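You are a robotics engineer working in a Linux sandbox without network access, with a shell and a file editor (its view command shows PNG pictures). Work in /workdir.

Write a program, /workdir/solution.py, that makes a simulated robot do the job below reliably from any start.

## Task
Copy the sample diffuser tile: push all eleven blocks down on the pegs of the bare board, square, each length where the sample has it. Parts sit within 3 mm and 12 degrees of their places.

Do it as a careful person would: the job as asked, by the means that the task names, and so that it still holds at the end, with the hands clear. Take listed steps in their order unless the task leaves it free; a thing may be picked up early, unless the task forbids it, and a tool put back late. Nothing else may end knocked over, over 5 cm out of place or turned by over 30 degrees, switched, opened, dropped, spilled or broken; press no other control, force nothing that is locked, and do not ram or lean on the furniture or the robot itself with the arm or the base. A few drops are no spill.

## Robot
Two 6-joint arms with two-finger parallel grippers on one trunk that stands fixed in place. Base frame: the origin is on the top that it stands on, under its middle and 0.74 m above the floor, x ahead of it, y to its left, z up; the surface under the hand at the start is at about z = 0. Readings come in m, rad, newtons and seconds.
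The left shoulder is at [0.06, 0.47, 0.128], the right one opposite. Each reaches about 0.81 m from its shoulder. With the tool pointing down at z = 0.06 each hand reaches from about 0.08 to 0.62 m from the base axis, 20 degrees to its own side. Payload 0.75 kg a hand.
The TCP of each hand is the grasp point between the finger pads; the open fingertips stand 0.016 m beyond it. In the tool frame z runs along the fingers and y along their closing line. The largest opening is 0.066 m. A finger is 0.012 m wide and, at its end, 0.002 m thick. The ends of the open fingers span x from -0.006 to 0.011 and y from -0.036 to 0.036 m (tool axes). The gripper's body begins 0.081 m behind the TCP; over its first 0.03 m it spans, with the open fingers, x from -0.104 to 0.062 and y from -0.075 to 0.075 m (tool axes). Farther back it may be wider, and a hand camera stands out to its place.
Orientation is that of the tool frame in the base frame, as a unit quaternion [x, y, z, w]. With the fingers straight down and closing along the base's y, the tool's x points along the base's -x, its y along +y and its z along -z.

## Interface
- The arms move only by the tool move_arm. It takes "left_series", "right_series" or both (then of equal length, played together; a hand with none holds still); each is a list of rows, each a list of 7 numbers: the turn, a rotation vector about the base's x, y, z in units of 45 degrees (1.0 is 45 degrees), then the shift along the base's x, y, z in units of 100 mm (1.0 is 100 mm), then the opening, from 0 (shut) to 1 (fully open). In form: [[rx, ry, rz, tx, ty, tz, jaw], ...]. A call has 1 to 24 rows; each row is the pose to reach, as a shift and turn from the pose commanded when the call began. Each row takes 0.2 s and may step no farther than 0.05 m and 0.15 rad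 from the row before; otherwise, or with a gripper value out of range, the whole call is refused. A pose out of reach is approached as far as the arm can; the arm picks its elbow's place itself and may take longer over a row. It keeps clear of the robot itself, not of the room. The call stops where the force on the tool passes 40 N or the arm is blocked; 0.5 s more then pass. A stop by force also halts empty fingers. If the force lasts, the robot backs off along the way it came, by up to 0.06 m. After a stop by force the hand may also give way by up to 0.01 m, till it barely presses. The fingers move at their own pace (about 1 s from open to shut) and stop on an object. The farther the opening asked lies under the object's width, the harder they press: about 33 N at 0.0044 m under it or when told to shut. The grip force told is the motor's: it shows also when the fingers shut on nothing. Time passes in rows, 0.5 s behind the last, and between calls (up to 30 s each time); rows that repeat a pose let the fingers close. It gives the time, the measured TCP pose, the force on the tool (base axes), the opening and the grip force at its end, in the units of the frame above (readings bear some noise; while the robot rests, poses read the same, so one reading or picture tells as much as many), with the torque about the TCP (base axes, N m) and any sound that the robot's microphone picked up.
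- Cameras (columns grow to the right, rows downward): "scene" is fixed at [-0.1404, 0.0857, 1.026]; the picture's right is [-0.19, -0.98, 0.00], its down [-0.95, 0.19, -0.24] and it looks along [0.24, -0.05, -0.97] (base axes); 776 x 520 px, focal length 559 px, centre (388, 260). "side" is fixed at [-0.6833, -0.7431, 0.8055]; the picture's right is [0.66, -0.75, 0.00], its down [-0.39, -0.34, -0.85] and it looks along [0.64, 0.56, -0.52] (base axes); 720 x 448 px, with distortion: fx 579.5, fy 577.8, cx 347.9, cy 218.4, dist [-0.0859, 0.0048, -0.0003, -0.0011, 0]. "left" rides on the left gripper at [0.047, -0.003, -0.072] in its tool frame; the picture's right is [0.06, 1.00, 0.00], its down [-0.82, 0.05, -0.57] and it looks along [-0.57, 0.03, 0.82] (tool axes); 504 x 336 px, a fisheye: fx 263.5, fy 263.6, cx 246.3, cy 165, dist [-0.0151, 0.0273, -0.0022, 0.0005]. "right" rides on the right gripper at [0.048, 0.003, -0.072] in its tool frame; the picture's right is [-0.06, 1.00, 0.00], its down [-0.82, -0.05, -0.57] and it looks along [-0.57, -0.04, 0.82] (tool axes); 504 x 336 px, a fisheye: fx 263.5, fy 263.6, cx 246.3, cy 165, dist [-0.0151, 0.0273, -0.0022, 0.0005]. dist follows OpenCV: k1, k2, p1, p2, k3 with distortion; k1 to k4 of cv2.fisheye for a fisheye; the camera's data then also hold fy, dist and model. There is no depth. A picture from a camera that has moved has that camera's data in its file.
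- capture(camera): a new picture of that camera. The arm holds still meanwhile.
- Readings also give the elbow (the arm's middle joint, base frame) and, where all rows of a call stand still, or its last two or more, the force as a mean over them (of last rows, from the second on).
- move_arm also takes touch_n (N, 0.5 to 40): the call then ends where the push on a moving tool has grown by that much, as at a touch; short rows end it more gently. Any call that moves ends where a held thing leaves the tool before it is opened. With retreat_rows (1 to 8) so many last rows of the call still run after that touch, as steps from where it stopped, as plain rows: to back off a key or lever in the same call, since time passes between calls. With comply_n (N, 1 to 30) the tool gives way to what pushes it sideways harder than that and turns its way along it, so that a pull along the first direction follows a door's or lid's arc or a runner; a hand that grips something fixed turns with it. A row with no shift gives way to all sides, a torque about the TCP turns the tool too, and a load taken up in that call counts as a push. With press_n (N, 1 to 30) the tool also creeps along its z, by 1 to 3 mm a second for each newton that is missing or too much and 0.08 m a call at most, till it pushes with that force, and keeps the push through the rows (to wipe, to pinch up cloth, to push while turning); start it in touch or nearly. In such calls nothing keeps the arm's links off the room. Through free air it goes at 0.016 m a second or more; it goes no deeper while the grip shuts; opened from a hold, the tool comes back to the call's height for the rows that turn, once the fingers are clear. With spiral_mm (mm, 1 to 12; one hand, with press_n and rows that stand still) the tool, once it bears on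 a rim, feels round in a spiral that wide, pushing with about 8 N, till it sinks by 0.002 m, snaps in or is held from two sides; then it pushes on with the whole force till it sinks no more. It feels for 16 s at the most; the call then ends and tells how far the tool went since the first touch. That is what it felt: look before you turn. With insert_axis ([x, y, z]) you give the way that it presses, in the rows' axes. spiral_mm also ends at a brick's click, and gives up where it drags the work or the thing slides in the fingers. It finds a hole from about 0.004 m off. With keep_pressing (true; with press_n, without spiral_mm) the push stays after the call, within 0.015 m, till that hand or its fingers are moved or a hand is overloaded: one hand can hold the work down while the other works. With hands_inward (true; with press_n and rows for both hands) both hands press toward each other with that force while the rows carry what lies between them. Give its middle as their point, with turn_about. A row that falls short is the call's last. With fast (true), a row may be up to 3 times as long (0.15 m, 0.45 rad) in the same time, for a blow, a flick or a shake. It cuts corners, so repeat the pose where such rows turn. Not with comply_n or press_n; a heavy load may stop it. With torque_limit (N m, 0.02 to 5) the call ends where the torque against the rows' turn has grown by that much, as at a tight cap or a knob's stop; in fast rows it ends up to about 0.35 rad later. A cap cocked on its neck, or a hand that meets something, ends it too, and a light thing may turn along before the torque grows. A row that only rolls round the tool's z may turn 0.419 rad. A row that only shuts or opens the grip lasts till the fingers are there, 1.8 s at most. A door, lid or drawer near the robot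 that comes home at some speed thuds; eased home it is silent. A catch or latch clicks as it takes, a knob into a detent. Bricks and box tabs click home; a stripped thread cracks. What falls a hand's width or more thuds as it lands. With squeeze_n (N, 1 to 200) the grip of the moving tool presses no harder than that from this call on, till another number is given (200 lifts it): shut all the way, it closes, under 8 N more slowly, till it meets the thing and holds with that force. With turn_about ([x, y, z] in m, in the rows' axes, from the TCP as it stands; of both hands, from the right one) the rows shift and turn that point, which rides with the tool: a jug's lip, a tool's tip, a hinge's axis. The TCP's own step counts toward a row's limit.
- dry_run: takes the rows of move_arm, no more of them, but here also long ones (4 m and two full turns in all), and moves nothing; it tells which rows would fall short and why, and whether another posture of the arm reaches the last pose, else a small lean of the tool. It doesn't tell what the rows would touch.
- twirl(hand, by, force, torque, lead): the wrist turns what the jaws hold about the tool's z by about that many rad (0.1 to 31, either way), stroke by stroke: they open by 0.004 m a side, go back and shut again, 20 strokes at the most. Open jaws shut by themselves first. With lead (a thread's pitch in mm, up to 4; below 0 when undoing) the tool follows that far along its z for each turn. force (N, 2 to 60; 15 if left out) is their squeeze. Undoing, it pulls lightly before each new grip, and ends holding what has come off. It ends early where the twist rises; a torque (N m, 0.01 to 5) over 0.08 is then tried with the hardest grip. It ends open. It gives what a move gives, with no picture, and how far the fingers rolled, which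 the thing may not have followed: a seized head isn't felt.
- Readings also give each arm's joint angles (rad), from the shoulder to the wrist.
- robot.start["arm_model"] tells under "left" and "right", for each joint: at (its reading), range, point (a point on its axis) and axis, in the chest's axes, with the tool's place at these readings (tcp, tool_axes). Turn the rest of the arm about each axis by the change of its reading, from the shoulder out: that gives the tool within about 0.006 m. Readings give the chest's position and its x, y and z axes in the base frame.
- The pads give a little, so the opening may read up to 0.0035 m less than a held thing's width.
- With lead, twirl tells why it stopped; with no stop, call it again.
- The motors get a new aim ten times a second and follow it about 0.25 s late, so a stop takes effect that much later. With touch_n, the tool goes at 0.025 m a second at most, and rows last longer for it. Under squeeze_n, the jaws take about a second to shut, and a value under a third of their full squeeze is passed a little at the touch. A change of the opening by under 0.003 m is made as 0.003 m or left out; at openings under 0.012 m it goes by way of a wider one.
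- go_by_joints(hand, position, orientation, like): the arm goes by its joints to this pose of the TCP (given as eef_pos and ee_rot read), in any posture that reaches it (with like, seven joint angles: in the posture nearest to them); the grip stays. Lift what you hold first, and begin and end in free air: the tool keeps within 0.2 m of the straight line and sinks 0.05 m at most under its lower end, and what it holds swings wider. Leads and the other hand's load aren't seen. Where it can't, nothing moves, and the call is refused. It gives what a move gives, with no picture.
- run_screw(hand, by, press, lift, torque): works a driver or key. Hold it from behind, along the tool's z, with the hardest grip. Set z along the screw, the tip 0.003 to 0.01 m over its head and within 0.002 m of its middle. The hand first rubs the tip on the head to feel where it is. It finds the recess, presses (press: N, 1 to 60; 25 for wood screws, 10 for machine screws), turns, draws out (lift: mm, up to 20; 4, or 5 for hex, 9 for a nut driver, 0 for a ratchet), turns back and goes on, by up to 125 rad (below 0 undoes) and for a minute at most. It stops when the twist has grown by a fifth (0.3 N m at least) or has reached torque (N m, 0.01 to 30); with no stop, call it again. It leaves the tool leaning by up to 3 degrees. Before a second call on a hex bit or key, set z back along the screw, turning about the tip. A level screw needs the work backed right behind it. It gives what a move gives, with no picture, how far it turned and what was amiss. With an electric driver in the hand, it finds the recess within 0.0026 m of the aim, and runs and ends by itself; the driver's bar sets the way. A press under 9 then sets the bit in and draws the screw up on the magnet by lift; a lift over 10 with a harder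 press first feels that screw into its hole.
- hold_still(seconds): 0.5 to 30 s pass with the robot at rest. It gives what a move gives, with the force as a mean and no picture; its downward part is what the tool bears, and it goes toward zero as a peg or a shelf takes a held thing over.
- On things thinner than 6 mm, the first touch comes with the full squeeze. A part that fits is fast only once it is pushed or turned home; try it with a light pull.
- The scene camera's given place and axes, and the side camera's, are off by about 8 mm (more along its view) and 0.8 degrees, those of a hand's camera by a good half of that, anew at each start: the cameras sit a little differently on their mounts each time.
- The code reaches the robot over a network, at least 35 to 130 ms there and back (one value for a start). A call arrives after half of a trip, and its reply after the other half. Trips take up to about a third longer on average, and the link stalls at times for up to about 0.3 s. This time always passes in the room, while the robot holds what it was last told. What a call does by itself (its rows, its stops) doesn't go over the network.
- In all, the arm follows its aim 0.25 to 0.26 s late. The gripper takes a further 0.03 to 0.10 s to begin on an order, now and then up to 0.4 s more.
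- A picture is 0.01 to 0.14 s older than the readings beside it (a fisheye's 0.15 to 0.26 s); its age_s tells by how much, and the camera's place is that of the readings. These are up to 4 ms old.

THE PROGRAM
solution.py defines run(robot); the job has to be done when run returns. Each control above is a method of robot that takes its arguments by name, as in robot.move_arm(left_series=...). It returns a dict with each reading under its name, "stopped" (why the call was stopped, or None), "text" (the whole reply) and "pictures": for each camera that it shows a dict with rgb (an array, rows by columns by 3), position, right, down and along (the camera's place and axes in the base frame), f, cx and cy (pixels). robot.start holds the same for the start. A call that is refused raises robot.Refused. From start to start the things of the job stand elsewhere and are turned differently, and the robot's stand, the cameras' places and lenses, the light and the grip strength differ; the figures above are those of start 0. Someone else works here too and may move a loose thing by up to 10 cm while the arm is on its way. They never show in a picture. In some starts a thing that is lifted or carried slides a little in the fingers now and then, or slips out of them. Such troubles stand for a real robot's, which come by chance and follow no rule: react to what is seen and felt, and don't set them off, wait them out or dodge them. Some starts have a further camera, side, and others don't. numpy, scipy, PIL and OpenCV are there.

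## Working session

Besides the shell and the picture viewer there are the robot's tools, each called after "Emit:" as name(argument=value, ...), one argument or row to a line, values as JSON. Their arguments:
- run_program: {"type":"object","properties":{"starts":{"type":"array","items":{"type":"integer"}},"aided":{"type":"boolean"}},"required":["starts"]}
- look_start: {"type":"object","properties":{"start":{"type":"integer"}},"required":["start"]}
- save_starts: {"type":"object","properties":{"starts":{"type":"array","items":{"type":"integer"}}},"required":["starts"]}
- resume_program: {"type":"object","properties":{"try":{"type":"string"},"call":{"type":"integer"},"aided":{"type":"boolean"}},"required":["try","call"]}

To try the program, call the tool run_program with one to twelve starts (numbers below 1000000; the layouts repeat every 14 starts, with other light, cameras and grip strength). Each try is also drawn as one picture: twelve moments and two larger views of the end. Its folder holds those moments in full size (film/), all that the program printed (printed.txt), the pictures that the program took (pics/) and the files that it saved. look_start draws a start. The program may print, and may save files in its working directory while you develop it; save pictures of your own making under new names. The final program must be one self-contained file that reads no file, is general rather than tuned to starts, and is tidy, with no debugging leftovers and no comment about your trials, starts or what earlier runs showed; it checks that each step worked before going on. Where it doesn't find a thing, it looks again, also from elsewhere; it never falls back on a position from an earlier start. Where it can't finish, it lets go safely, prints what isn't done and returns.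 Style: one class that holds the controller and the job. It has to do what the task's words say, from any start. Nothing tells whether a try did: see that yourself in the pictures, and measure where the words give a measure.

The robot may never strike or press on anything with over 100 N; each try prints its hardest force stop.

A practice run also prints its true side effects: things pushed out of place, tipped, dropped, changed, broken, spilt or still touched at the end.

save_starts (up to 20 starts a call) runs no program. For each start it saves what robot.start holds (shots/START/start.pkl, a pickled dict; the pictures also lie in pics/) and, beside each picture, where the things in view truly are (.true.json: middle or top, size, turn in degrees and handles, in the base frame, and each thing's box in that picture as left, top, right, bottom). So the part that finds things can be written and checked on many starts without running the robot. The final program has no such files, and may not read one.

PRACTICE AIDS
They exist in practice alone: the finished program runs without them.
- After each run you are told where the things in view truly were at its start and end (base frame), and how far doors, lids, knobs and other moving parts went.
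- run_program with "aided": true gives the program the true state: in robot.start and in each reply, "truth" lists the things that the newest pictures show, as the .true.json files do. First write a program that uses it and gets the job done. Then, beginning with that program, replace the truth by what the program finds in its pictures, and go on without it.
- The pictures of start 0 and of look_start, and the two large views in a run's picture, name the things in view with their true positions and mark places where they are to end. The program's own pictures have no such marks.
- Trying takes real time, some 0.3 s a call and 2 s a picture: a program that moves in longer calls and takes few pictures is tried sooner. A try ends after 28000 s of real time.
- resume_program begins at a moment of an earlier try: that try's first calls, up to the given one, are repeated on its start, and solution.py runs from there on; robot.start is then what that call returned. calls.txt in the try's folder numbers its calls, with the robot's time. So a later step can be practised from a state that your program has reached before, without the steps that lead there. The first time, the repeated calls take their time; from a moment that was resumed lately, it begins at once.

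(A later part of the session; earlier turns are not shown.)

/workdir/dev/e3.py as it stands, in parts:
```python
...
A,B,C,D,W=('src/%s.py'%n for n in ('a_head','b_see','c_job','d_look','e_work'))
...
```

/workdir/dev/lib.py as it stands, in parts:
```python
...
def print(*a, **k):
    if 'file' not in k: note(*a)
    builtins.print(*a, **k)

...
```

Emit:
run_program(
  starts=[66,67,68,69,70,71,72,73,74,75,76,77],
)

```text
start 66: the program ran to its end; ended at 404 s after 364 calls; force stops 0; side effects: none; picture: runs/037_start66/film.png
truly, at the start (base frame, m): pegged diffuser board middle [0.167, -0.049, 0.015], turned -93.0 degrees; medium diffuser block middle [0.013, 0.132, 0.028], turned -123.0 degrees; short diffuser block middle [0.067, -0.303, 0.015], turned -124.0 degrees; long diffuser block middle [0.159, -0.243, 0.04], turned -60.0 degrees; short diffuser block middle [0.035, 0.235, 0.015], turned -135.0 degrees; short diffuser block middle [0.253, -0.322, 0.015], turned -97.0 degrees; extra long diffuser block middle [0.198, 0.098, 0.053], turned -117.0 degrees; long diffuser block middle [0.14, 0.16, 0.04], turned -108.0 degrees; long diffuser block middle [0.02, -0.232, 0.04], turned -45.0 degrees; short diffuser block middle [0.179, 0.227, 0.015], turned -104.0 degrees; extra long diffuser block middle [0.258, -0.21, 0.053], turned -129.0 degrees; medium diffuser block middle [0.133, -0.307, 0.028], turned -103.0 degrees; sample sign middle [0.4, -0.275, 0.107], turned -103.0 degrees; sample diffuser tile middle [0.342, -0.032, 0.062], turned -88.0 degrees; offcuts carton middle [0.5, 0.408, 0.06], turned -86.0 degrees
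truly, at the end (base frame, m): pegged diffuser board middle [0.168, -0.053, 0.015], turned -93.0 degrees; medium diffuser block middle [0.133, 0.006, 0.046], turned 177.0 degrees; short diffuser block middle [0.127, -0.108, 0.033], turned 87.0 degrees; long diffuser block middle [0.129, -0.07, 0.058], turned -2.0 degrees; short diffuser block middle [0.171, 0.004, 0.033], turned -93.0 degrees; short diffuser block middle [0.131, -0.032, 0.033], turned 87.0 degrees; extra long diffuser block middle [0.169, -0.034, 0.071], turned 177.0 degrees; long diffuser block middle [0.208, 0.003, 0.058], turned 177.0 degrees; long diffuser block middle [0.165, -0.11, 0.058], turned 177.0 degrees; short diffuser block middle [0.206, -0.035, 0.033], turned 87.0 degrees; extra long diffuser block middle [0.204, -0.074, 0.071], turned -93.0 degrees; medium diffuser block middle [0.203, -0.112, 0.046], turned -93.0 degrees; sample sign middle [0.4, -0.275, 0.107], turned -103.0 degrees; offcuts carton middle [0.5, 0.408, 0.06], turned -86.0 degrees

start 67: the program ran to its end; ended at 372 s after 345 calls; force stops 0; side effects: none; picture: runs/037_start67/film.png
truly, at the start (base frame, m): pegged diffuser board middle [0.178, -0.035, 0.015], turned -63.0 degrees; medium diffuser block middle [0.124, 0.212, 0.028], turned -89.0 degrees; short diffuser block middle [0.116, -0.296, 0.015], turned -65.0 degrees; long diffuser block middle [0.026, -0.096, 0.04], turned -73.0 degrees; short diffuser block middle [0.067, 0.245, 0.015], turned -117.0 degrees; short diffuser block middle [0.196, -0.317, 0.015], turned -74.0 degrees; extra long diffuser block middle [0.101, 0.156, 0.053], turned -76.0 degrees; long diffuser block middle [0.272, 0.144, 0.04], turned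 -76.0 degrees; long diffuser block middle [0.013, -0.24, 0.04], turned -109.0 degrees; short diffuser block middle [0.286, 0.223, 0.015], turned -98.0 degrees; extra long diffuser block middle [0.186, -0.188, 0.053], turned -105.0 degrees; medium diffuser block middle [0.112, -0.23, 0.028], turned -70.0 degrees; sample diffuser tile middle [0.422, 0.076, 0.062], turned -69.0 degrees; sample sign middle [0.393, -0.313, 0.107], turned -128.0 degrees; offcuts carton middle [0.5, 0.408, 0.06], turned -86.0 degrees
truly, at the end (base frame, m): pegged diffuser board middle [0.178, -0.034, 0.015], turned -63.0 degrees; medium diffuser block middle [0.118, -0.001, 0.046], turned -153.0 degrees; short diffuser block middle [0.136, -0.035, 0.033], turned 117.0 degrees; long diffuser block middle [0.205, -0.085, 0.058], turned 27.0 degrees; short diffuser block middle [0.152, 0.017, 0.033], turned -63.0 degrees; short diffuser block middle [0.171, -0.102, 0.033], turned -153.0 degrees; extra long diffuser block middle [0.169, -0.017, 0.071], turned -63.0 degrees; long diffuser block middle [0.186, 0.034, 0.058], turned -63.0 degrees; long diffuser block middle [0.153, -0.068, 0.058], turned -62.0 degrees; short diffuser block middle [0.203, 0.0, 0.033], turned -63.0 degrees; extra long diffuser block middle [0.221, -0.033, 0.071], turned -152.0 degrees; medium diffuser block middle [0.238, -0.067, 0.046], turned -63.0 degrees; sample sign middle [0.393, -0.313, 0.107], turned -128.0 degrees; offcuts carton middle [0.5, 0.408, 0.06], turned -86.0 degrees

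start 68: the program ran to its end; ended at 408 s after 333 calls; force stops 0; side effects: none; picture: runs/037_start68/film.png
truly, at the start (base frame, m): pegged diffuser board middle [0.149, -0.01, 0.015], turned -103.0 degrees; medium diffuser block middle [0.049, 0.17, 0.028], turned -104.0 degrees; short diffuser block middle [-0.009, -0.325, 0.015], turned -109.0 degrees; long diffuser block middle [0.021, -0.123, 0.04], turned -86.0 degrees; short diffuser block middle [0.123, 0.308, 0.015], turned -69.0 degrees; short diffuser block middle [0.202, -0.301, 0.015], turned -139.0 degrees; extra long diffuser block middle [0.113, 0.162, 0.053], turned -90.0 degrees; long diffuser block middle [0.149, 0.232, 0.04], turned -93.0 degrees; long diffuser block middle [0.126, -0.246, 0.04], turned -103.0 degrees; short diffuser block middle [0.172, 0.167, 0.015], turned -48.0 degrees; extra long diffuser block middle [0.291, -0.247, 0.053], turned -99.0 degrees; medium diffuser block middle [0.059, -0.235, 0.028], turned -114.0 degrees; sample diffuser tile middle [0.446, 0.011, 0.062], turned -60.0 degrees; sample sign middle [0.41, -0.274, 0.107], turned -92.0 degrees; offcuts carton middle [0.5, 0.408, 0.06], turned -86.0 degrees
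truly, at the end (base frame, m): pegged diffuser board middle [0.149, -0.012, 0.015], turned -104.0 degrees; medium diffuser block middle [0.126, 0.053, 0.046], turned -104.0 degrees; short diffuser block middle [0.117, 0.016, 0.033], turned 76.0 degrees; long diffuser block middle [0.136, -0.067, 0.058], turned -15.0 degrees; short diffuser block middle [0.163, 0.043, 0.033], turned -104.0 degrees; short diffuser block middle [0.191, -0.003, 0.033], turned -104.0 degrees; extra long diffuser block middle [0.154, 0.006, 0.071], turned -104.0 degrees; long diffuser block middle [0.2, 0.034, 0.058], turned -104.0 degrees; long diffuser block middle [0.108, -0.021, 0.058], turned 166.0 degrees; short diffuser block middle [0.098, -0.058, 0.033], turned -14.0 degrees; extra long diffuser block middle [0.181, -0.04, 0.071], turned 76.0 degrees; medium diffuser block middle [0.172, -0.076, 0.046], turned 166.0 degrees; sample sign middle [0.41, -0.274, 0.107], turned -92.0 degrees; offcuts carton middle [0.5, 0.408, 0.06], turned -86.0 degrees

start 69: the program ran to its end; ended at 413 s after 364 calls; force stops 0; side effects: none; picture: runs/037_start69/film.png
truly, at the start (base frame, m): pegged diffuser board middle [0.169, 0.008, 0.015], turned -107.0 degrees; medium diffuser block middle [0.132, 0.199, 0.028], turned -84.0 degrees; short diffuser block middle [-0.011, -0.265, 0.015], turned -134.0 degrees; long diffuser block middle [0.129, -0.161, 0.04], turned -68.0 degrees; short diffuser block middle [0.067, 0.291, 0.015], turned -97.0 degrees; short diffuser block middle [0.253, -0.279, 0.015], turned -64.0 degrees; extra long diffuser block middle [0.007, 0.082, 0.053], turned -67.0 degrees; long diffuser block middle [0.28, 0.24, 0.04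], turned -115.0 degrees; long diffuser block middle [0.047, -0.179, 0.04], turned -67.0 degrees; short diffuser block middle [0.355, 0.274, 0.015], turned -55.0 degrees; extra long diffuser block middle [0.224, -0.148, 0.053], turned -86.0 degrees; medium diffuser block middle [0.122, -0.27, 0.028], turned -78.0 degrees; sample diffuser tile middle [0.368, 0.039, 0.062], turned -107.0 degrees; offcuts carton middle [0.5, 0.458, 0.06], turned -86.0 degrees; sample sign middle [0.411, -0.281, 0.107], turned -65.0 degrees
truly, at the end (base frame, m): pegged diffuser board middle [0.168, 0.011, 0.015], turned -106.0 degrees; medium diffuser block middle [0.147, 0.077, 0.046], turned -106.0 degrees; short diffuser block middle [0.209, 0.019, 0.033], turned 164.0 degrees; long diffuser block middle [0.152, -0.043, 0.058], turned 163.0 degrees; short diffuser block middle [0.137, 0.04, 0.033], turned -16.0 degrees; short diffuser block middle [0.183, 0.066, 0.033], turned 164.0 degrees; extra long diffuser block middle [0.173, 0.029, 0.071], turned -106.0 degrees; long diffuser block middle [0.22, 0.056, 0.058], turned 164.0 degrees; long diffuser block middle [0.126, 0.004, 0.058], turned 163.0 degrees; short diffuser block middle [0.115, -0.032, 0.033], turned 74.0 degrees; extra long diffuser block middle [0.199, -0.018, 0.071], turned -107.0 degrees; medium diffuser block middle [0.188, -0.054, 0.046], turned 74.0 degrees; sample sign middle [0.411, -0.281, 0.107], turned -65.0 degrees; offcuts carton middle [0.5, 0.458, 0.06], turned -86.0 degrees

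start 70: the program ran to its end; ended at 625 s after 484 calls; force stops 0; side effects: none; picture: runs/037_start70/film.png
truly, at the start (base frame, m): pegged diffuser board middle [0.162, -0.006, 0.015], turned -65.0 degrees; medium diffuser block middle [0.02, 0.186, 0.028], turned -102.0 degrees; short diffuser block middle [0.089, -0.236, 0.015], turned -75.0 degrees; long diffuser block middle [0.25, -0.155, 0.04], turned -76.0 degrees; short diffuser block middle [0.128, 0.216, 0.015], turned -99.0 degrees; short diffuser block middle [0.175, -0.326, 0.015], turned -75.0 degrees; extra long diffuser block middle [0.026, 0.094, 0.053], turned -103.0 degrees; long diffuser block middle [0.211, 0.199, 0.04], turned -89.0 degrees; long diffuser block middle [0.003, -0.237, 0.04], turned -72.0 degrees; short diffuser block middle [0.238, 0.269, 0.015], turned -118.0 degrees; extra long diffuser block middle [0.111, -0.159, 0.053], turned -73.0 degrees; medium diffuser block middle [0.206, -0.226, 0.028], turned -109.0 degrees; sample diffuser tile middle [0.391, -0.04, 0.062], turned -83.0 degrees; sample sign middle [0.441, -0.312, 0.107], turned -100.0 degrees; offcuts carton middle [0.5, 0.408, 0.06], turned -86.0 degrees
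truly, at the end (base frame, m): pegged diffuser board middle [0.164, -0.009, 0.015], turned -65.0 degrees; medium diffuser block middle [0.223, -0.045, 0.046], turned -155.0 degrees; short diffuser block middle [0.19, 0.024, 0.033], turned -65.0 degrees; long diffuser block middle [0.138, -0.043, 0.058], turned 25.0 degrees; short diffuser block middle [0.153, -0.077, 0.033], turned -65.0 degrees; short diffuser block middle [0.122, -0.008, 0.033], turned -65.0 degrees; extra long diffuser block middle [0.156, 0.008, 0.071], turned 115.0 degrees; long diffuser block middle [0.173, 0.059, 0.058], turned -65.0 degrees; long diffuser block middle [0.188, -0.06, 0.058], turned -155.0 degrees; short diffuser block middle [0.139, 0.043, 0.033], turned 25.0 degrees; extra long diffuser block middle [0.206, -0.011, 0.071], turned -65.0 degrees; medium diffuser block middle [0.105, 0.026, 0.046], turned -155.0 degrees; sample sign middle [0.441, -0.312, 0.107], turned -100.0 degrees; offcuts carton middle [0.5, 0.408, 0.06], turned -86.0 degrees
Trouble: the block slipped out of the hand
Trouble: the beige block is the wrong way round
Trouble: the block slipped out of the hand
Trouble: the block does not find its peg

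start 71: the program ran to its end; ended at 446 s after 365 calls; force stops 0; side effects: none; picture: runs/037_start71/film.png
truly, at the start (base frame, m): pegged diffuser board middle [0.159, -0.03, 0.015], turned -79.0 degrees; medium diffuser block middle [-0.033, 0.087, 0.028], turned -63.0 degrees; short diffuser block middle [0.164, -0.324, 0.015], turned -87.0 degrees; long diffuser block middle [0.177, -0.219, 0.04], turned -110.0 degrees; short diffuser block middle [0.044, 0.186, 0.015], turned -78.0 degrees; short diffuser block middle [0.235, -0.308, 0.015], turned -94.0 degrees; extra long diffuser block middle [0.143, 0.123, 0.053], turned -77.0 degrees; long diffuser block middle [0.163, 0.215, 0.04], turned -113.0 degrees; long diffuser block middle [0.025, -0.155, 0.04], turned -63.0 degrees; short diffuser block middle [0.295, 0.224, 0.015], turned -78.0 degrees; extra long diffuser block middle [0.337, -0.122, 0.053], turned -61.0 degrees; medium diffuser block middle [0.085, -0.231, 0.028], turned -122.0 degrees; sample diffuser tile middle [0.402, 0.076, 0.062], turned -82.0 degrees; sample sign middle [0.395, -0.314, 0.107], turned -57.0 degrees; offcuts carton middle [0.5, 0.408, 0.06], turned -86.0 degrees
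truly, at the end (base frame, m): pegged diffuser board middle [0.159, -0.03, 0.015], turned -79.0 degrees; medium diffuser block middle [0.111, 0.019, 0.046], turned -79.0 degrees; short diffuser block middle [0.118, -0.018, 0.033], turned 101.0 degrees; long diffuser block middle [0.169, -0.086, 0.058], turned -169.0 degrees; short diffuser block middle [0.148, 0.027, 0.033], turned 100.0 degrees; short diffuser block middle [0.132, -0.092, 0.033], turned 101.0 degrees; extra long diffuser block middle [0.155, -0.011, 0.071], turned -79.0 degrees; long diffuser block middle [0.185, 0.033, 0.058], turned -79.0 degrees; long diffuser block middle [0.125, -0.055, 0.058], turned 100.0 degrees; short diffuser block middle [0.192, -0.004, 0.033], turned -80.0 degrees; extra long diffuser block middle [0.2, -0.041, 0.071], turned -169.0 degrees; medium diffuser block middle [0.206, -0.079, 0.046], turned -79.0 degrees; sample sign middle [0.395, -0.314, 0.107], turned -57.0 degrees; offcuts carton middle [0.5, 0.408, 0.06], turned -86.0 degrees
Trouble: the beige block is not as it was

start 72: the program ran to its end; ended at 417 s after 379 calls; force stops 0; side effects: none; picture: runs/037_start72/film.png
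truly, at the start (base frame, m): pegged diffuser board middle [0.158, 0.051, 0.015], turned -74.0 degrees; medium diffuser block middle [0.027, 0.12, 0.028], turned -117.0 degrees; short diffuser block middle [0.078, -0.257, 0.015], turned -95.0 degrees; long diffuser block middle [0.123, -0.137, 0.04], turned -109.0 degrees; short diffuser block middle [0.113, 0.313, 0.015], turned -129.0 degrees; short diffuser block middle [0.145, -0.23, 0.015], turned -96.0 degrees; extra long diffuser block middle [0.127, 0.243, 0.053], turned -65.0 degrees; long diffuser block middle [0.239, 0.234, 0.04], turned -72.0 degrees; long diffuser block middle [-0.021, -0.17, 0.04], turned -73.0 degrees; short diffuser block middle [0.313, 0.28, 0.015], turned -72.0 degrees; extra long diffuser block middle [0.191, -0.133, 0.053], turned -81.0 degrees; medium diffuser block middle [0.163, -0.301, 0.028], turned -83.0 degrees; offcuts carton middle [0.5, 0.458, 0.06], turned -86.0 degrees; sample sign middle [0.49, -0.141, 0.107], turned -103.0 degrees; sample diffuser tile middle [0.377, 0.121, 0.062], turned -101.0 degrees
truly, at the end (base frame, m): pegged diffuser board middle [0.158, 0.061, 0.015], turned -74.0 degrees; medium diffuser block middle [0.106, 0.105, 0.046], turned -164.0 degrees; short diffuser block middle [0.116, 0.069, 0.033], turned -74.0 degrees; long diffuser block middle [0.174, 0.005, 0.058], turned 106.0 degrees; short diffuser block middle [0.189, 0.089, 0.033], turned 16.0 degrees; short diffuser block middle [0.137, -0.005, 0.033], turned 16.0 degrees; extra long diffuser block middle [0.153, 0.079, 0.071], turned -74.0 degrees; long diffuser block middle [0.178, 0.126, 0.058], turned -75.0 degrees; long diffuser block middle [0.127, 0.031, 0.058],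 turned -74.0 degrees; short diffuser block middle [0.142, 0.115, 0.033], turned 16.0 degrees; extra long diffuser block middle [0.2, 0.053, 0.071], turned -74.0 degrees; medium diffuser block middle [0.21, 0.016, 0.046], turned 106.0 degrees; offcuts carton middle [0.5, 0.458, 0.06], turned -86.0 degrees; sample diffuser tile middle [0.377, 0.121, 0.062], turned -101.0 degrees

start 73: the program ran to its end; ended at 405 s after 364 calls; force stops 0; side effects: none; picture: runs/037_start73/film.png
truly, at the start (base frame, m): pegged diffuser board middle [0.159, -0.049, 0.015], turned -114.0 degrees; medium diffuser block middle [0.002, 0.092, 0.028], turned -124.0 degrees; short diffuser block middle [0.136, -0.329, 0.015], turned -110.0 degrees; long diffuser block middle [0.002, -0.117, 0.04], turned -64.0 degrees; short diffuser block middle [0.098, 0.246, 0.015], turned -97.0 degrees; short diffuser block middle [0.204, -0.375, 0.015], turned -86.0 degrees; extra long diffuser block middle [0.095, 0.153, 0.053], turned -97.0 degrees; long diffuser block middle [0.174, 0.111, 0.04], turned -97.0 degrees; long diffuser block middle [0.03, -0.213, 0.04], turned -83.0 degrees; short diffuser block middle [0.219, 0.215, 0.015], turned -96.0 degrees; extra long diffuser block middle [0.233, -0.266, 0.053], turned -91.0 degrees; medium diffuser block middle [0.2, -0.209, 0.028], turned -76.0 degrees; sample diffuser tile middle [0.4, 0.008, 0.062], turned -126.0 degrees; offcuts carton middle [0.5, 0.408, 0.06], turned -86.0 degrees; sample sign middle [0.393, -0.321, 0.107], turned -109.0 degrees
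truly, at the end (base frame, m): pegged diffuser board middle [0.16, -0.046, 0.015], turned -114.0 degrees; medium diffuser block middle [0.149, 0.021, 0.046], turned 66.0 degrees; short diffuser block middle [0.102, -0.082, 0.033], turned 156.0 degrees; long diffuser block middle [0.118, -0.048, 0.058], turned 66.0 degrees; short diffuser block middle [0.203, -0.044, 0.033], turned -114.0 degrees; short diffuser block middle [0.133, -0.013, 0.033], turned -114.0 degrees; extra long diffuser block middle [0.168, -0.028, 0.071], turned -114.0 degrees; long diffuser block middle [0.218, -0.009, 0.058], turned -114.0 degrees; long diffuser block middle [0.136, -0.098, 0.058], turned -24.0 degrees; short diffuser block middle [0.184, 0.006, 0.033], turned -114.0 degrees; extra long diffuser block middle [0.187, -0.079, 0.071], turned -114.0 degrees; medium diffuser block middle [0.171, -0.114, 0.046], turned -114.0 degrees; sample sign middle [0.393, -0.321, 0.107], turned -109.0 degrees; offcuts carton middle [0.5, 0.408, 0.06], turned -86.0 degrees
Trouble: the orange block is not as it was

start 74: the program ran to its end; ended at 375 s after 350 calls; force stops 0; side effects: none; picture: runs/037_start74/film.png
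truly, at the start (base frame, m): pegged diffuser board middle [0.165, -0.069, 0.015], turned -96.0 degrees; medium diffuser block middle [0.099, 0.099, 0.028], turned -103.0 degrees; short diffuser block middle [-0.003, -0.314, 0.015], turned -80.0 degrees; long diffuser block middle [0.188, -0.25, 0.04], turned -100.0 degrees; short diffuser block middle [0.0, 0.172, 0.015], turned -124.0 degrees; short diffuser block middle [0.24, -0.316, 0.015], turned -65.0 degrees; extra long diffuser block middle [0.106, 0.202, 0.053], turned -62.0 degrees; long diffuser block middle [0.228, 0.131, 0.04], turned -77.0 degrees; long diffuser block middle [0.017, -0.223, 0.04], turned -70.0 degrees; short diffuser block middle [0.202, 0.214, 0.015], turned -102.0 degrees; extra long diffuser block middle [0.291, -0.199, 0.053], turned -109.0 degrees; medium diffuser block middle [0.121, -0.292, 0.028], turned -58.0 degrees; sample diffuser tile middle [0.362, 0.056, 0.062], turned -81.0 degrees; sample sign middle [0.49, -0.238, 0.107], turned -61.0 degrees; offcuts carton middle [0.5, 0.408, 0.06], turned -86.0 degrees
truly, at the end (base frame, m): pegged diffuser board middle [0.166, -0.068, 0.015], turned -96.0 degrees; medium diffuser block middle [0.133, -0.007, 0.046], turned -96.0 degrees; short diffuser block middle [0.13, -0.045, 0.033], turned 174.0 degrees; long diffuser block middle [0.16, -0.124, 0.058], turned 174.0 degrees; short diffuser block middle [0.171, -0.011, 0.033], turned 174.0 degrees; short diffuser block middle [0.122, -0.121, 0.033], turned -96.0 degrees; extra long diffuser block middle [0.168, -0.048, 0.071], turned -96.0 degrees; long diffuser block middle [0.21, -0.015, 0.058], turned -96.0 degrees; long diffuser block middle [0.125, -0.083,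 0.058], turned 174.0 degrees; short diffuser block middle [0.205, -0.052, 0.033], turned -96.0 degrees; extra long diffuser block middle [0.201, -0.091, 0.071], turned -96.0 degrees; medium diffuser block middle [0.197, -0.129, 0.046], turned 173.0 degrees; offcuts carton middle [0.5, 0.408, 0.06], turned -86.0 degrees; sample sign middle [0.49, -0.238, 0.107], turned -61.0 degrees

start 75: the program ran to its end; ended at 460 s after 376 calls; force stops 0; side effects: none; picture: runs/037_start75/film.png
truly, at the start (base frame, m): pegged diffuser board middle [0.153, -0.06, 0.015], turned -97.0 degrees; medium diffuser block middle [-0.034, 0.119, 0.028], turned -67.0 degrees; short diffuser block middle [0.127, -0.304, 0.015], turned -67.0 degrees; long diffuser block middle [0.117, -0.229, 0.04], turned -103.0 degrees; short diffuser block middle [0.162, 0.234, 0.015], turned -83.0 degrees; short diffuser block middle [0.227, -0.275, 0.015], turned -109.0 degrees; extra long diffuser block middle [0.141, 0.131, 0.053], turned -100.0 degrees; long diffuser block middle [0.252, 0.178, 0.04], turned -43.0 degrees; long diffuser block middle [0.0, -0.146, 0.04], turned -118.0 degrees; short diffuser block middle [0.114, 0.317, 0.015], turned -120.0 degrees; extra long diffuser block middle [0.273, -0.193, 0.053], turned -127.0 degrees; medium diffuser block middle [0.187, -0.214, 0.028], turned -100.0 degrees; sample diffuser tile middle [0.428, 0.094, 0.062], turned -56.0 degrees; sample sign middle [0.456, -0.253, 0.107], turned -79.0 degrees; offcuts carton middle [0.5, 0.408, 0.06], turned -86.0 degrees
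truly, at the end (base frame, m): pegged diffuser board middle [0.145, -0.051, 0.015], turned -98.0 degrees; medium diffuser block middle [0.114, 0.01, 0.046], turned -98.0 degrees; short diffuser block middle [0.185, -0.038, 0.033], turned -98.0 degrees; long diffuser block middle [0.137, -0.108, 0.058], turned 82.0 degrees; short diffuser block middle [0.153, 0.005, 0.033], turned 172.0 degrees; short diffuser block middle [0.099, -0.102, 0.033], turned 82.0 degrees; extra long diffuser block middle [0.147, -0.033, 0.071], turned -98.0 degrees; long diffuser block middle [0.19, 0.0, 0.058], turned -98.0 degrees; long diffuser block middle [0.104, -0.065, 0.058], turned 82.0 degrees; short diffuser block middle [0.109, -0.027, 0.033], turned -98.0 degrees; extra long diffuser block middle [0.18, -0.075, 0.071], turned -98.0 degrees; medium diffuser block middle [0.175, -0.113, 0.046], turned -8.0 degrees; offcuts carton middle [0.5, 0.408, 0.06], turned -86.0 degrees; sample sign middle [0.456, -0.253, 0.107], turned -79.0 degrees
Trouble: the beige block is not as it was
Trouble: the block has shifted in the fingers

start 76: the program ran to its end; ended at 395 s after 350 calls; force stops 0; side effects: none; picture: runs/037_start76/film.png
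truly, at the start (base frame, m): pegged diffuser board middle [0.156, -0.073, 0.015], turned -75.0 degrees; medium diffuser block middle [0.004, 0.15, 0.028], turned -88.0 degrees; short diffuser block middle [0.047, -0.264, 0.015], turned -69.0 degrees; long diffuser block middle [0.137, -0.25, 0.04], turned -99.0 degrees; short diffuser block middle [0.095, 0.308, 0.015], turned -84.0 degrees; short diffuser block middle [0.187, -0.325, 0.015], turned -125.0 degrees; extra long diffuser block middle [0.032, 0.095, 0.053], turned -82.0 degrees; long diffuser block middle [0.123, 0.204, 0.04], turned -48.0 degrees; long diffuser block middle [-0.019, -0.224, 0.04], turned -72.0 degrees; short diffuser block middle [0.183, 0.273, 0.015], turned -46.0 degrees; extra long diffuser block middle [0.312, -0.171, 0.053], turned -92.0 degrees; medium diffuser block middle [0.222, -0.239, 0.028], turned -65.0 degrees; sample diffuser tile middle [0.407, 0.076, 0.062], turned -54.0 degrees; sample sign middle [0.402, -0.324, 0.107], turned -88.0 degrees; offcuts carton middle [0.5, 0.408, 0.06], turned -86.0 degrees
truly, at the end (base frame, m): pegged diffuser board middle [0.155, -0.076, 0.015], turned -75.0 degrees; medium diffuser block middle [0.104, -0.031, 0.046], turned -165.0 degrees; short diffuser block middle [0.133, -0.141, 0.033], turned -166.0 degrees; long diffuser block middle [0.169, -0.131, 0.058], turned -165.0 degrees; short diffuser block middle [0.14, -0.02, 0.033], turned -75.0 degrees; short diffuser block middle [0.113, -0.067, 0.033], turned -165.0 degrees; extra long diffuser block middle [0.15, -0.057, 0.071], turned -75.0 degrees; long diffuser block middle [0.177, -0.01, 0.058], turned -75.0 degrees; long diffuser block middle [0.123, -0.104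, 0.058], turned -75.0 degrees; short diffuser block middle [0.187, -0.048, 0.033], turned -75.0 degrees; extra long diffuser block middle [0.197, -0.084, 0.071], turned 104.0 degrees; medium diffuser block middle [0.206, -0.121, 0.046], turned 105.0 degrees; sample sign middle [0.402, -0.324, 0.107], turned -88.0 degrees; offcuts carton middle [0.5, 0.408, 0.06], turned -86.0 degrees
Trouble: the block slipped out of the hand

start 77: the program ran to its end; ended at 542 s after 444 calls; force stops 0; side effects: none; picture: runs/037_start77/film.png
truly, at the start (base frame, m): pegged diffuser board middle [0.175, -0.04, 0.015], turned -102.0 degrees; medium diffuser block middle [0.009, 0.102, 0.028], turned -98.0 degrees; short diffuser block middle [-0.026, -0.327, 0.015], turned -134.0 degrees; long diffuser block middle [0.172, -0.209, 0.04], turned -89.0 degrees; short diffuser block middle [0.124, 0.311, 0.015], turned -70.0 degrees; short diffuser block middle [0.31, -0.287, 0.015], turned -74.0 degrees; extra long diffuser block middle [0.15, 0.118, 0.053], turned -127.0 degrees; long diffuser block middle [0.108, 0.188, 0.04], turned -107.0 degrees; long diffuser block middle [0.034, -0.196, 0.04], turned -93.0 degrees; short diffuser block middle [0.305, 0.222, 0.015], turned -74.0 degrees; extra long diffuser block middle [0.241, -0.26, 0.053], turned -59.0 degrees; medium diffuser block middle [0.12, -0.266, 0.028], turned -83.0 degrees; sample diffuser tile middle [0.417, 0.072, 0.062], turned -58.0 degrees; sample sign middle [0.453, -0.326, 0.107], turned -99.0 degrees; offcuts carton middle [0.5, 0.408, 0.06], turned -86.0 degrees
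truly, at the end (base frame, m): pegged diffuser board middle [0.174, -0.035, 0.015], turned -102.0 degrees; medium diffuser block middle [0.148, 0.029, 0.046], turned -11.0 degrees; short diffuser block middle [0.125, -0.083, 0.033], turned 78.0 degrees; long diffuser block middle [0.162, -0.09, 0.058], turned 168.0 degrees; short diffuser block middle [0.14, -0.008, 0.033], turned -11.0 degrees; short diffuser block middle [0.185, 0.022, 0.033], turned 168.0 degrees; extra long diffuser block middle [0.177, -0.016, 0.071], turned 168.0 degrees; long diffuser block middle [0.222, 0.014, 0.058], turned 168.0 degrees; long diffuser block middle [0.133, -0.045, 0.058], turned -102.0 degrees; short diffuser block middle [0.215, -0.024, 0.033], turned 78.0 degrees; extra long diffuser block middle [0.207, -0.061, 0.071], turned 168.0 degrees; medium diffuser block middle [0.199, -0.098, 0.046], turned 78.0 degrees; sample sign middle [0.453, -0.326, 0.107], turned -99.0 degrees; offcuts carton middle [0.5, 0.408, 0.06], turned -86.0 degrees
Trouble: the beige block is not as it was
Trouble: the beige block is not as it was
Trouble: the block slipped out of the hand
Trouble: the brown block is the wrong way round
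```

```bash
cd /workdir && ls runs/037_start66 runs/037_start66/film | head -40; cat runs/037_start70/printed.txt; cmp final.py solution.py && echo same; ls dev
```

```text
runs/037_start66:
calls.txt
film
film.png
pics
printed.txt
solution.py

runs/037_start66/film:
00_0s.png
01_28s.png
02_44s.png
03_68s.png
04_91s.png
05_112s.png
06_149s.png
07_178s.png
08_226s.png
09_281s.png
10_331s.png
11_404s.png
Trouble: the block slipped out of the hand
Trouble: the beige block is the wrong way round
Trouble: the block slipped out of the hand
Trouble: the block does not find its peg
same
brief.sh
check.py
cmp.py
ctx.sh
dbg.py
dbg2.py
drops.txt
e1.py
e2.py
e3.py
ed.py
g1.py
g2.py
g3.py
k0.py
lib.py
mk.sh
mont.py
moves.py
plot.py
replay.py
shifts.txt
sim.py
st1.py
t1.py
t10.py
t11.py
t12.py
t13.py
t14.py
t15.py
t16.py
t17.py
t18.py
t2.py
t20.py
t21.py
t22.py
t23.py
t24.py
t25.py
t26.py
t27.py
t28.py
t3.py
t30.py
t31.py
t32.py
t4.py
t40.py
t41.py
t42.py
t43.py
t44.py
t45.py
t46.py
t47.py
t48.py
t49.py
t5.py
t50.py
t51.py
t52.py
t53.py
t54.py
t55.py
t6.py
t60.py
t61.py
t62.py
t63.py
t64.py
t65.py
t66.py
t67.py
t68.py
t69.py
t7.py
t70.py
t71.py
t72.py
t73.py
t8.py
t9.py
v0.py
v1.py
v2.py
v3.py
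x0.py
x1.py
x2.py
x3.py
x4.py
x5.py
x5h.py
x6.py
```

View /workdir/runs/037_start70/film.png

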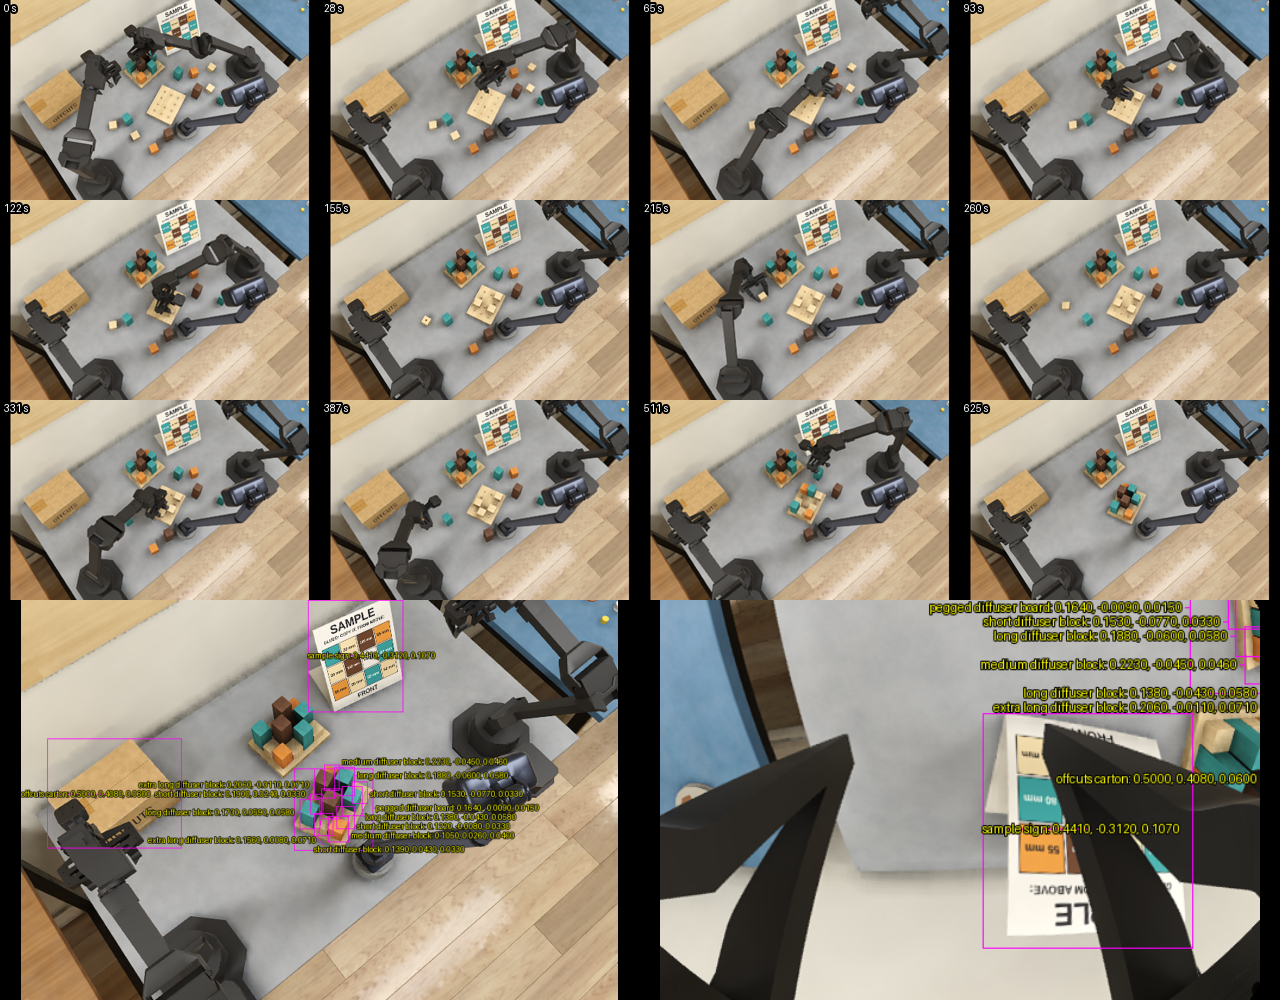

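```bash
cd /workdir && cat dev/check.py; cat > dev/verify.py <<'EOF'
import sys, numpy as np
# each line: start, board x y yaw, then 11 x (x y z yaw) in the order of the reply
KINDS = 'orange beige teal beige beige brown teal teal beige brown orange'.split()
L = {'beige': .030, 'orange': .055, 'teal': .080, 'brown': .105}
PAT = 'teal beige brown orange beige brown none teal orange beige teal beige'.split()
CELLS = np.array([(0.038*i, 0.038*j) for i in (1,0,-1) for j in (1.5,.5,-.5,-1.5)])
for line in open(sys.argv[1]):
    v = [float(t) for t in line.replace(';',' ').split()]
    if not v: continue
    s, bx, by, byaw = v[:4]; B = np.array(v[4:]).reshape(11,4)
    a = np.radians(byaw+90); R = np.array([[np.cos(a),-np.sin(a)],[np.sin(a),np.cos(a)]])
    P = (B[:,:2]-(bx,by))@R
    d = np.linalg.norm(P[:,None]-CELLS,axis=2); c = d.argmin(1)
    ok = [PAT[i] for i in c]==KINDS and len(set(c))==11
    dz = max(abs(B[i,2]-0.018-L[k]/2) for i,k in enumerate(KINDS))
    dy = np.abs((B[:,3]-byaw+45)%90-45).max()
    print(int(s), 'pattern', ok, 'worst xy %.1f mm, z %.1f mm, turn %.0f deg'%(1e3*d.min(1).max(),1e3*dz,dy))
EOF
cat > tmp/r037.txt <<'EOF'
66 .168 -.053 -93; .133 .006 .046 177; .127 -.108 .033 87; .129 -.07 .058 -2; .171 .004 .033 -93; .131 -.032 .033 87; .169 -.034 .071 177; .208 .003 .058 177; .165 -.11 .058 177; .206 -.035 .033 87; .204 -.074 .071 -93; .203 -.112 .046 -93
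67 .178 -.034 -63; .118 -.001 .046 -153; .136 -.035 .033 117; .205 -.085 .058 27; .152 .017 .033 -63; .171 -.102 .033 -153; .169 -.017 .071 -63; .186 .034 .058 -63; .153 -.068 .058 -62; .203 0 .033 -63; .221 -.033 .071 -152; .238 -.067 .046 -63
68 .149 -.012 -104; .126 .053 .046 -104; .117 .016 .033 76; .136 -.067 .058 -15; .163 .043 .033 -104; .191 -.003 .033 -104; .154 .006 .071 -104; .2 .034 .058 -104; .108 -.021 .058 166; .098 -.058 .033 -14; .181 -.04 .071 76; .172 -.076 .046 166
69 .168 .011 -106; .147 .077 .046 -106; .209 .019 .033 164; .152 -.043 .058 163; .137 .04 .033 -16; .183 .066 .033 164; .173 .029 .071 -106; .22 .056 .058 164; .126 .004 .058 163; .115 -.032 .033 74; .199 -.018 .071 -107; .188 -.054 .046 74
70 .164 -.009 -65; .223 -.045 .046 -155; .19 .024 .033 -65; .138 -.043 .058 25; .153 -.077 .033 -65; .122 -.008 .033 -65; .156 .008 .071 115; .173 .059 .058 -65; .188 -.06 .058 -155; .139 .043 .033 25; .206 -.011 .071 -65; .105 .026 .046 -155
71 .159 -.03 -79; .111 .019 .046 -79; .118 -.018 .033 101; .169 -.086 .058 -169; .148 .027 .033 100; .132 -.092 .033 101; .155 -.011 .071 -79; .185 .033 .058 -79; .125 -.055 .058 100; .192 -.004 .033 -80; .2 -.041 .071 -169; .206 -.079 .046 -79
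72 .158 .061 -74; .106 .105 .046 -164; .116 .069 .033 -74; .174 .005 .058 106; .189 .089 .033 16; .137 -.005 .033 16; .153 .079 .071 -74; .178 .126 .058 -75; .127 .031 .058 -74; .142 .115 .033 16; .2 .053 .071 -74; .21 .016 .046 106
73 .16 -.046 -114; .149 .021 .046 66; .102 -.082 .033 156; .118 -.048 .058 66; .203 -.044 .033 -114; .133 -.013 .033 -114; .168 -.028 .071 -114; .218 -.009 .058 -114; .136 -.098 .058 -24; .184 .006 .033 -114; .187 -.079 .071 -114; .171 -.114 .046 -114
74 .166 -.068 -96; .133 -.007 .046 -96; .13 -.045 .033 174; .16 -.124 .058 174; .171 -.011 .033 174; .122 -.121 .033 -96; .168 -.048 .071 -96; .21 -.015 .058 -96; .125 -.083 .058 174; .205 -.052 .033 -96; .201 -.091 .071 -96; .197 -.129 .046 173
75 .145 -.051 -98; .114 .01 .046 -98; .185 -.038 .033 -98; .137 -.108 .058 82; .153 .005 .033 172; .099 -.102 .033 82; .147 -.033 .071 -98; .19 0 .058 -98; .104 -.065 .058 82; .109 -.027 .033 -98; .18 -.075 .071 -98; .175 -.113 .046 -8
76 .155 -.076 -75; .104 -.031 .046 -165; .133 -.141 .033 -166; .169 -.131 .058 -165; .14 -.02 .033 -75; .113 -.067 .033 -165; .15 -.057 .071 -75; .177 -.01 .058 -75; .123 -.104 .058 -75; .187 -.048 .033 -75; .197 -.084 .071 104; .206 -.121 .046 105
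77 .174 -.035 -102; .148 .029 .046 -11; .125 -.083 .033 78; .162 -.09 .058 168; .14 -.008 .033 -11; .185 .022 .033 168; .177 -.016 .071 168; .222 .014 .058 168; .133 -.045 .058 -102; .215 -.024 .033 78; .207 -.061 .071 168; .199 -.098 .046 78
EOF
python dev/verify.py tmp/r037.txt; cp final.py final_037.py
```

```text
import sys; sys.path.insert(0,'/workdir/dev')
from replay import *
PAT='teal beige brown orange beige brown - teal orange beige teal beige'.split()
for p in sorted(glob.glob('/workdir/runs/'+sys.argv[1]),key=lambda p:(p.split('_start')[0],int(p.split('start')[-1]))):
    D=load(os.path.basename(p)); tr=D['log'][-1][2].get('truth') or []; txt=open(p+'/trace.txt').read()
    res='?'
    bs=[t for t in tr if 'board' in t['name']]
    if bs:
        best=None
        for flip in (90,270):
            B=on_table(*bs[0]['centre'][:2],np.radians(bs[0]['yaw']+flip)); ok=0; worst=np.zeros(3)
            for t in tr:
                if 'block' not in t['name']: continue
                L=max(t['size']) if max(t['size'])>.04 else .03; l=apply(invert(B),[t['centre']])[0]-L/2*UP; c=np.linalg.norm(CELLS-l,axis=1).argmin(); e=l-CELLS[c]
                err=np.array([np.hypot(*e[:2])*1e3,abs(e[2])*1e3,abs(wrapped(np.radians(t['yaw']-bs[0]['yaw'])))*57.3])
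                if PAT[c]!='-' and abs(LENGTH[PAT[c]]-L)<.003 and err[0]<3 and err[1]<3 and t['tilt']<5: ok+=1; worst=np.maximum(worst,err)
            if best is None or ok>best[0]: best=ok,worst
        res='%d/%d worst %s'%(best[0],sum('block' in t['name'] for t in tr),best[1].round(1))
    F=max(np.linalg.norm(r.get(s+'_contact_force',[0])) for _,_,r in D['log'] for s in ('left','right'))
    builtins.print(os.path.basename(p),res,'calls',len(D['log']),'maxF %.0f'%F,'|',[l[13:45] for l in txt.split('\n') if l.startswith('Trouble')][:6],'CRASH' if 'Traceback' in txt else '')
66 pattern True worst xy 1.4 mm, z 0.5 mm, turn 1 deg
67 pattern True worst xy 1.1 mm, z 0.5 mm, turn 1 deg
68 pattern True worst xy 0.8 mm, z 0.5 mm, turn 1 deg
69 pattern True worst xy 1.5 mm, z 0.5 mm, turn 1 deg
70 pattern True worst xy 1.4 mm, z 0.5 mm, turn 0 deg
71 pattern True worst xy 1.3 mm, z 0.5 mm, turn 1 deg
72 pattern True worst xy 1.3 mm, z 0.5 mm, turn 1 deg
73 pattern True worst xy 0.8 mm, z 0.5 mm, turn 0 deg
74 pattern True worst xy 1.3 mm, z 0.5 mm, turn 1 deg
75 pattern True worst xy 1.5 mm, z 0.5 mm, turn 0 deg
76 pattern True worst xy 1.1 mm, z 0.5 mm, turn 1 deg
77 pattern True worst xy 1.5 mm, z 0.5 mm, turn 1 deg
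```

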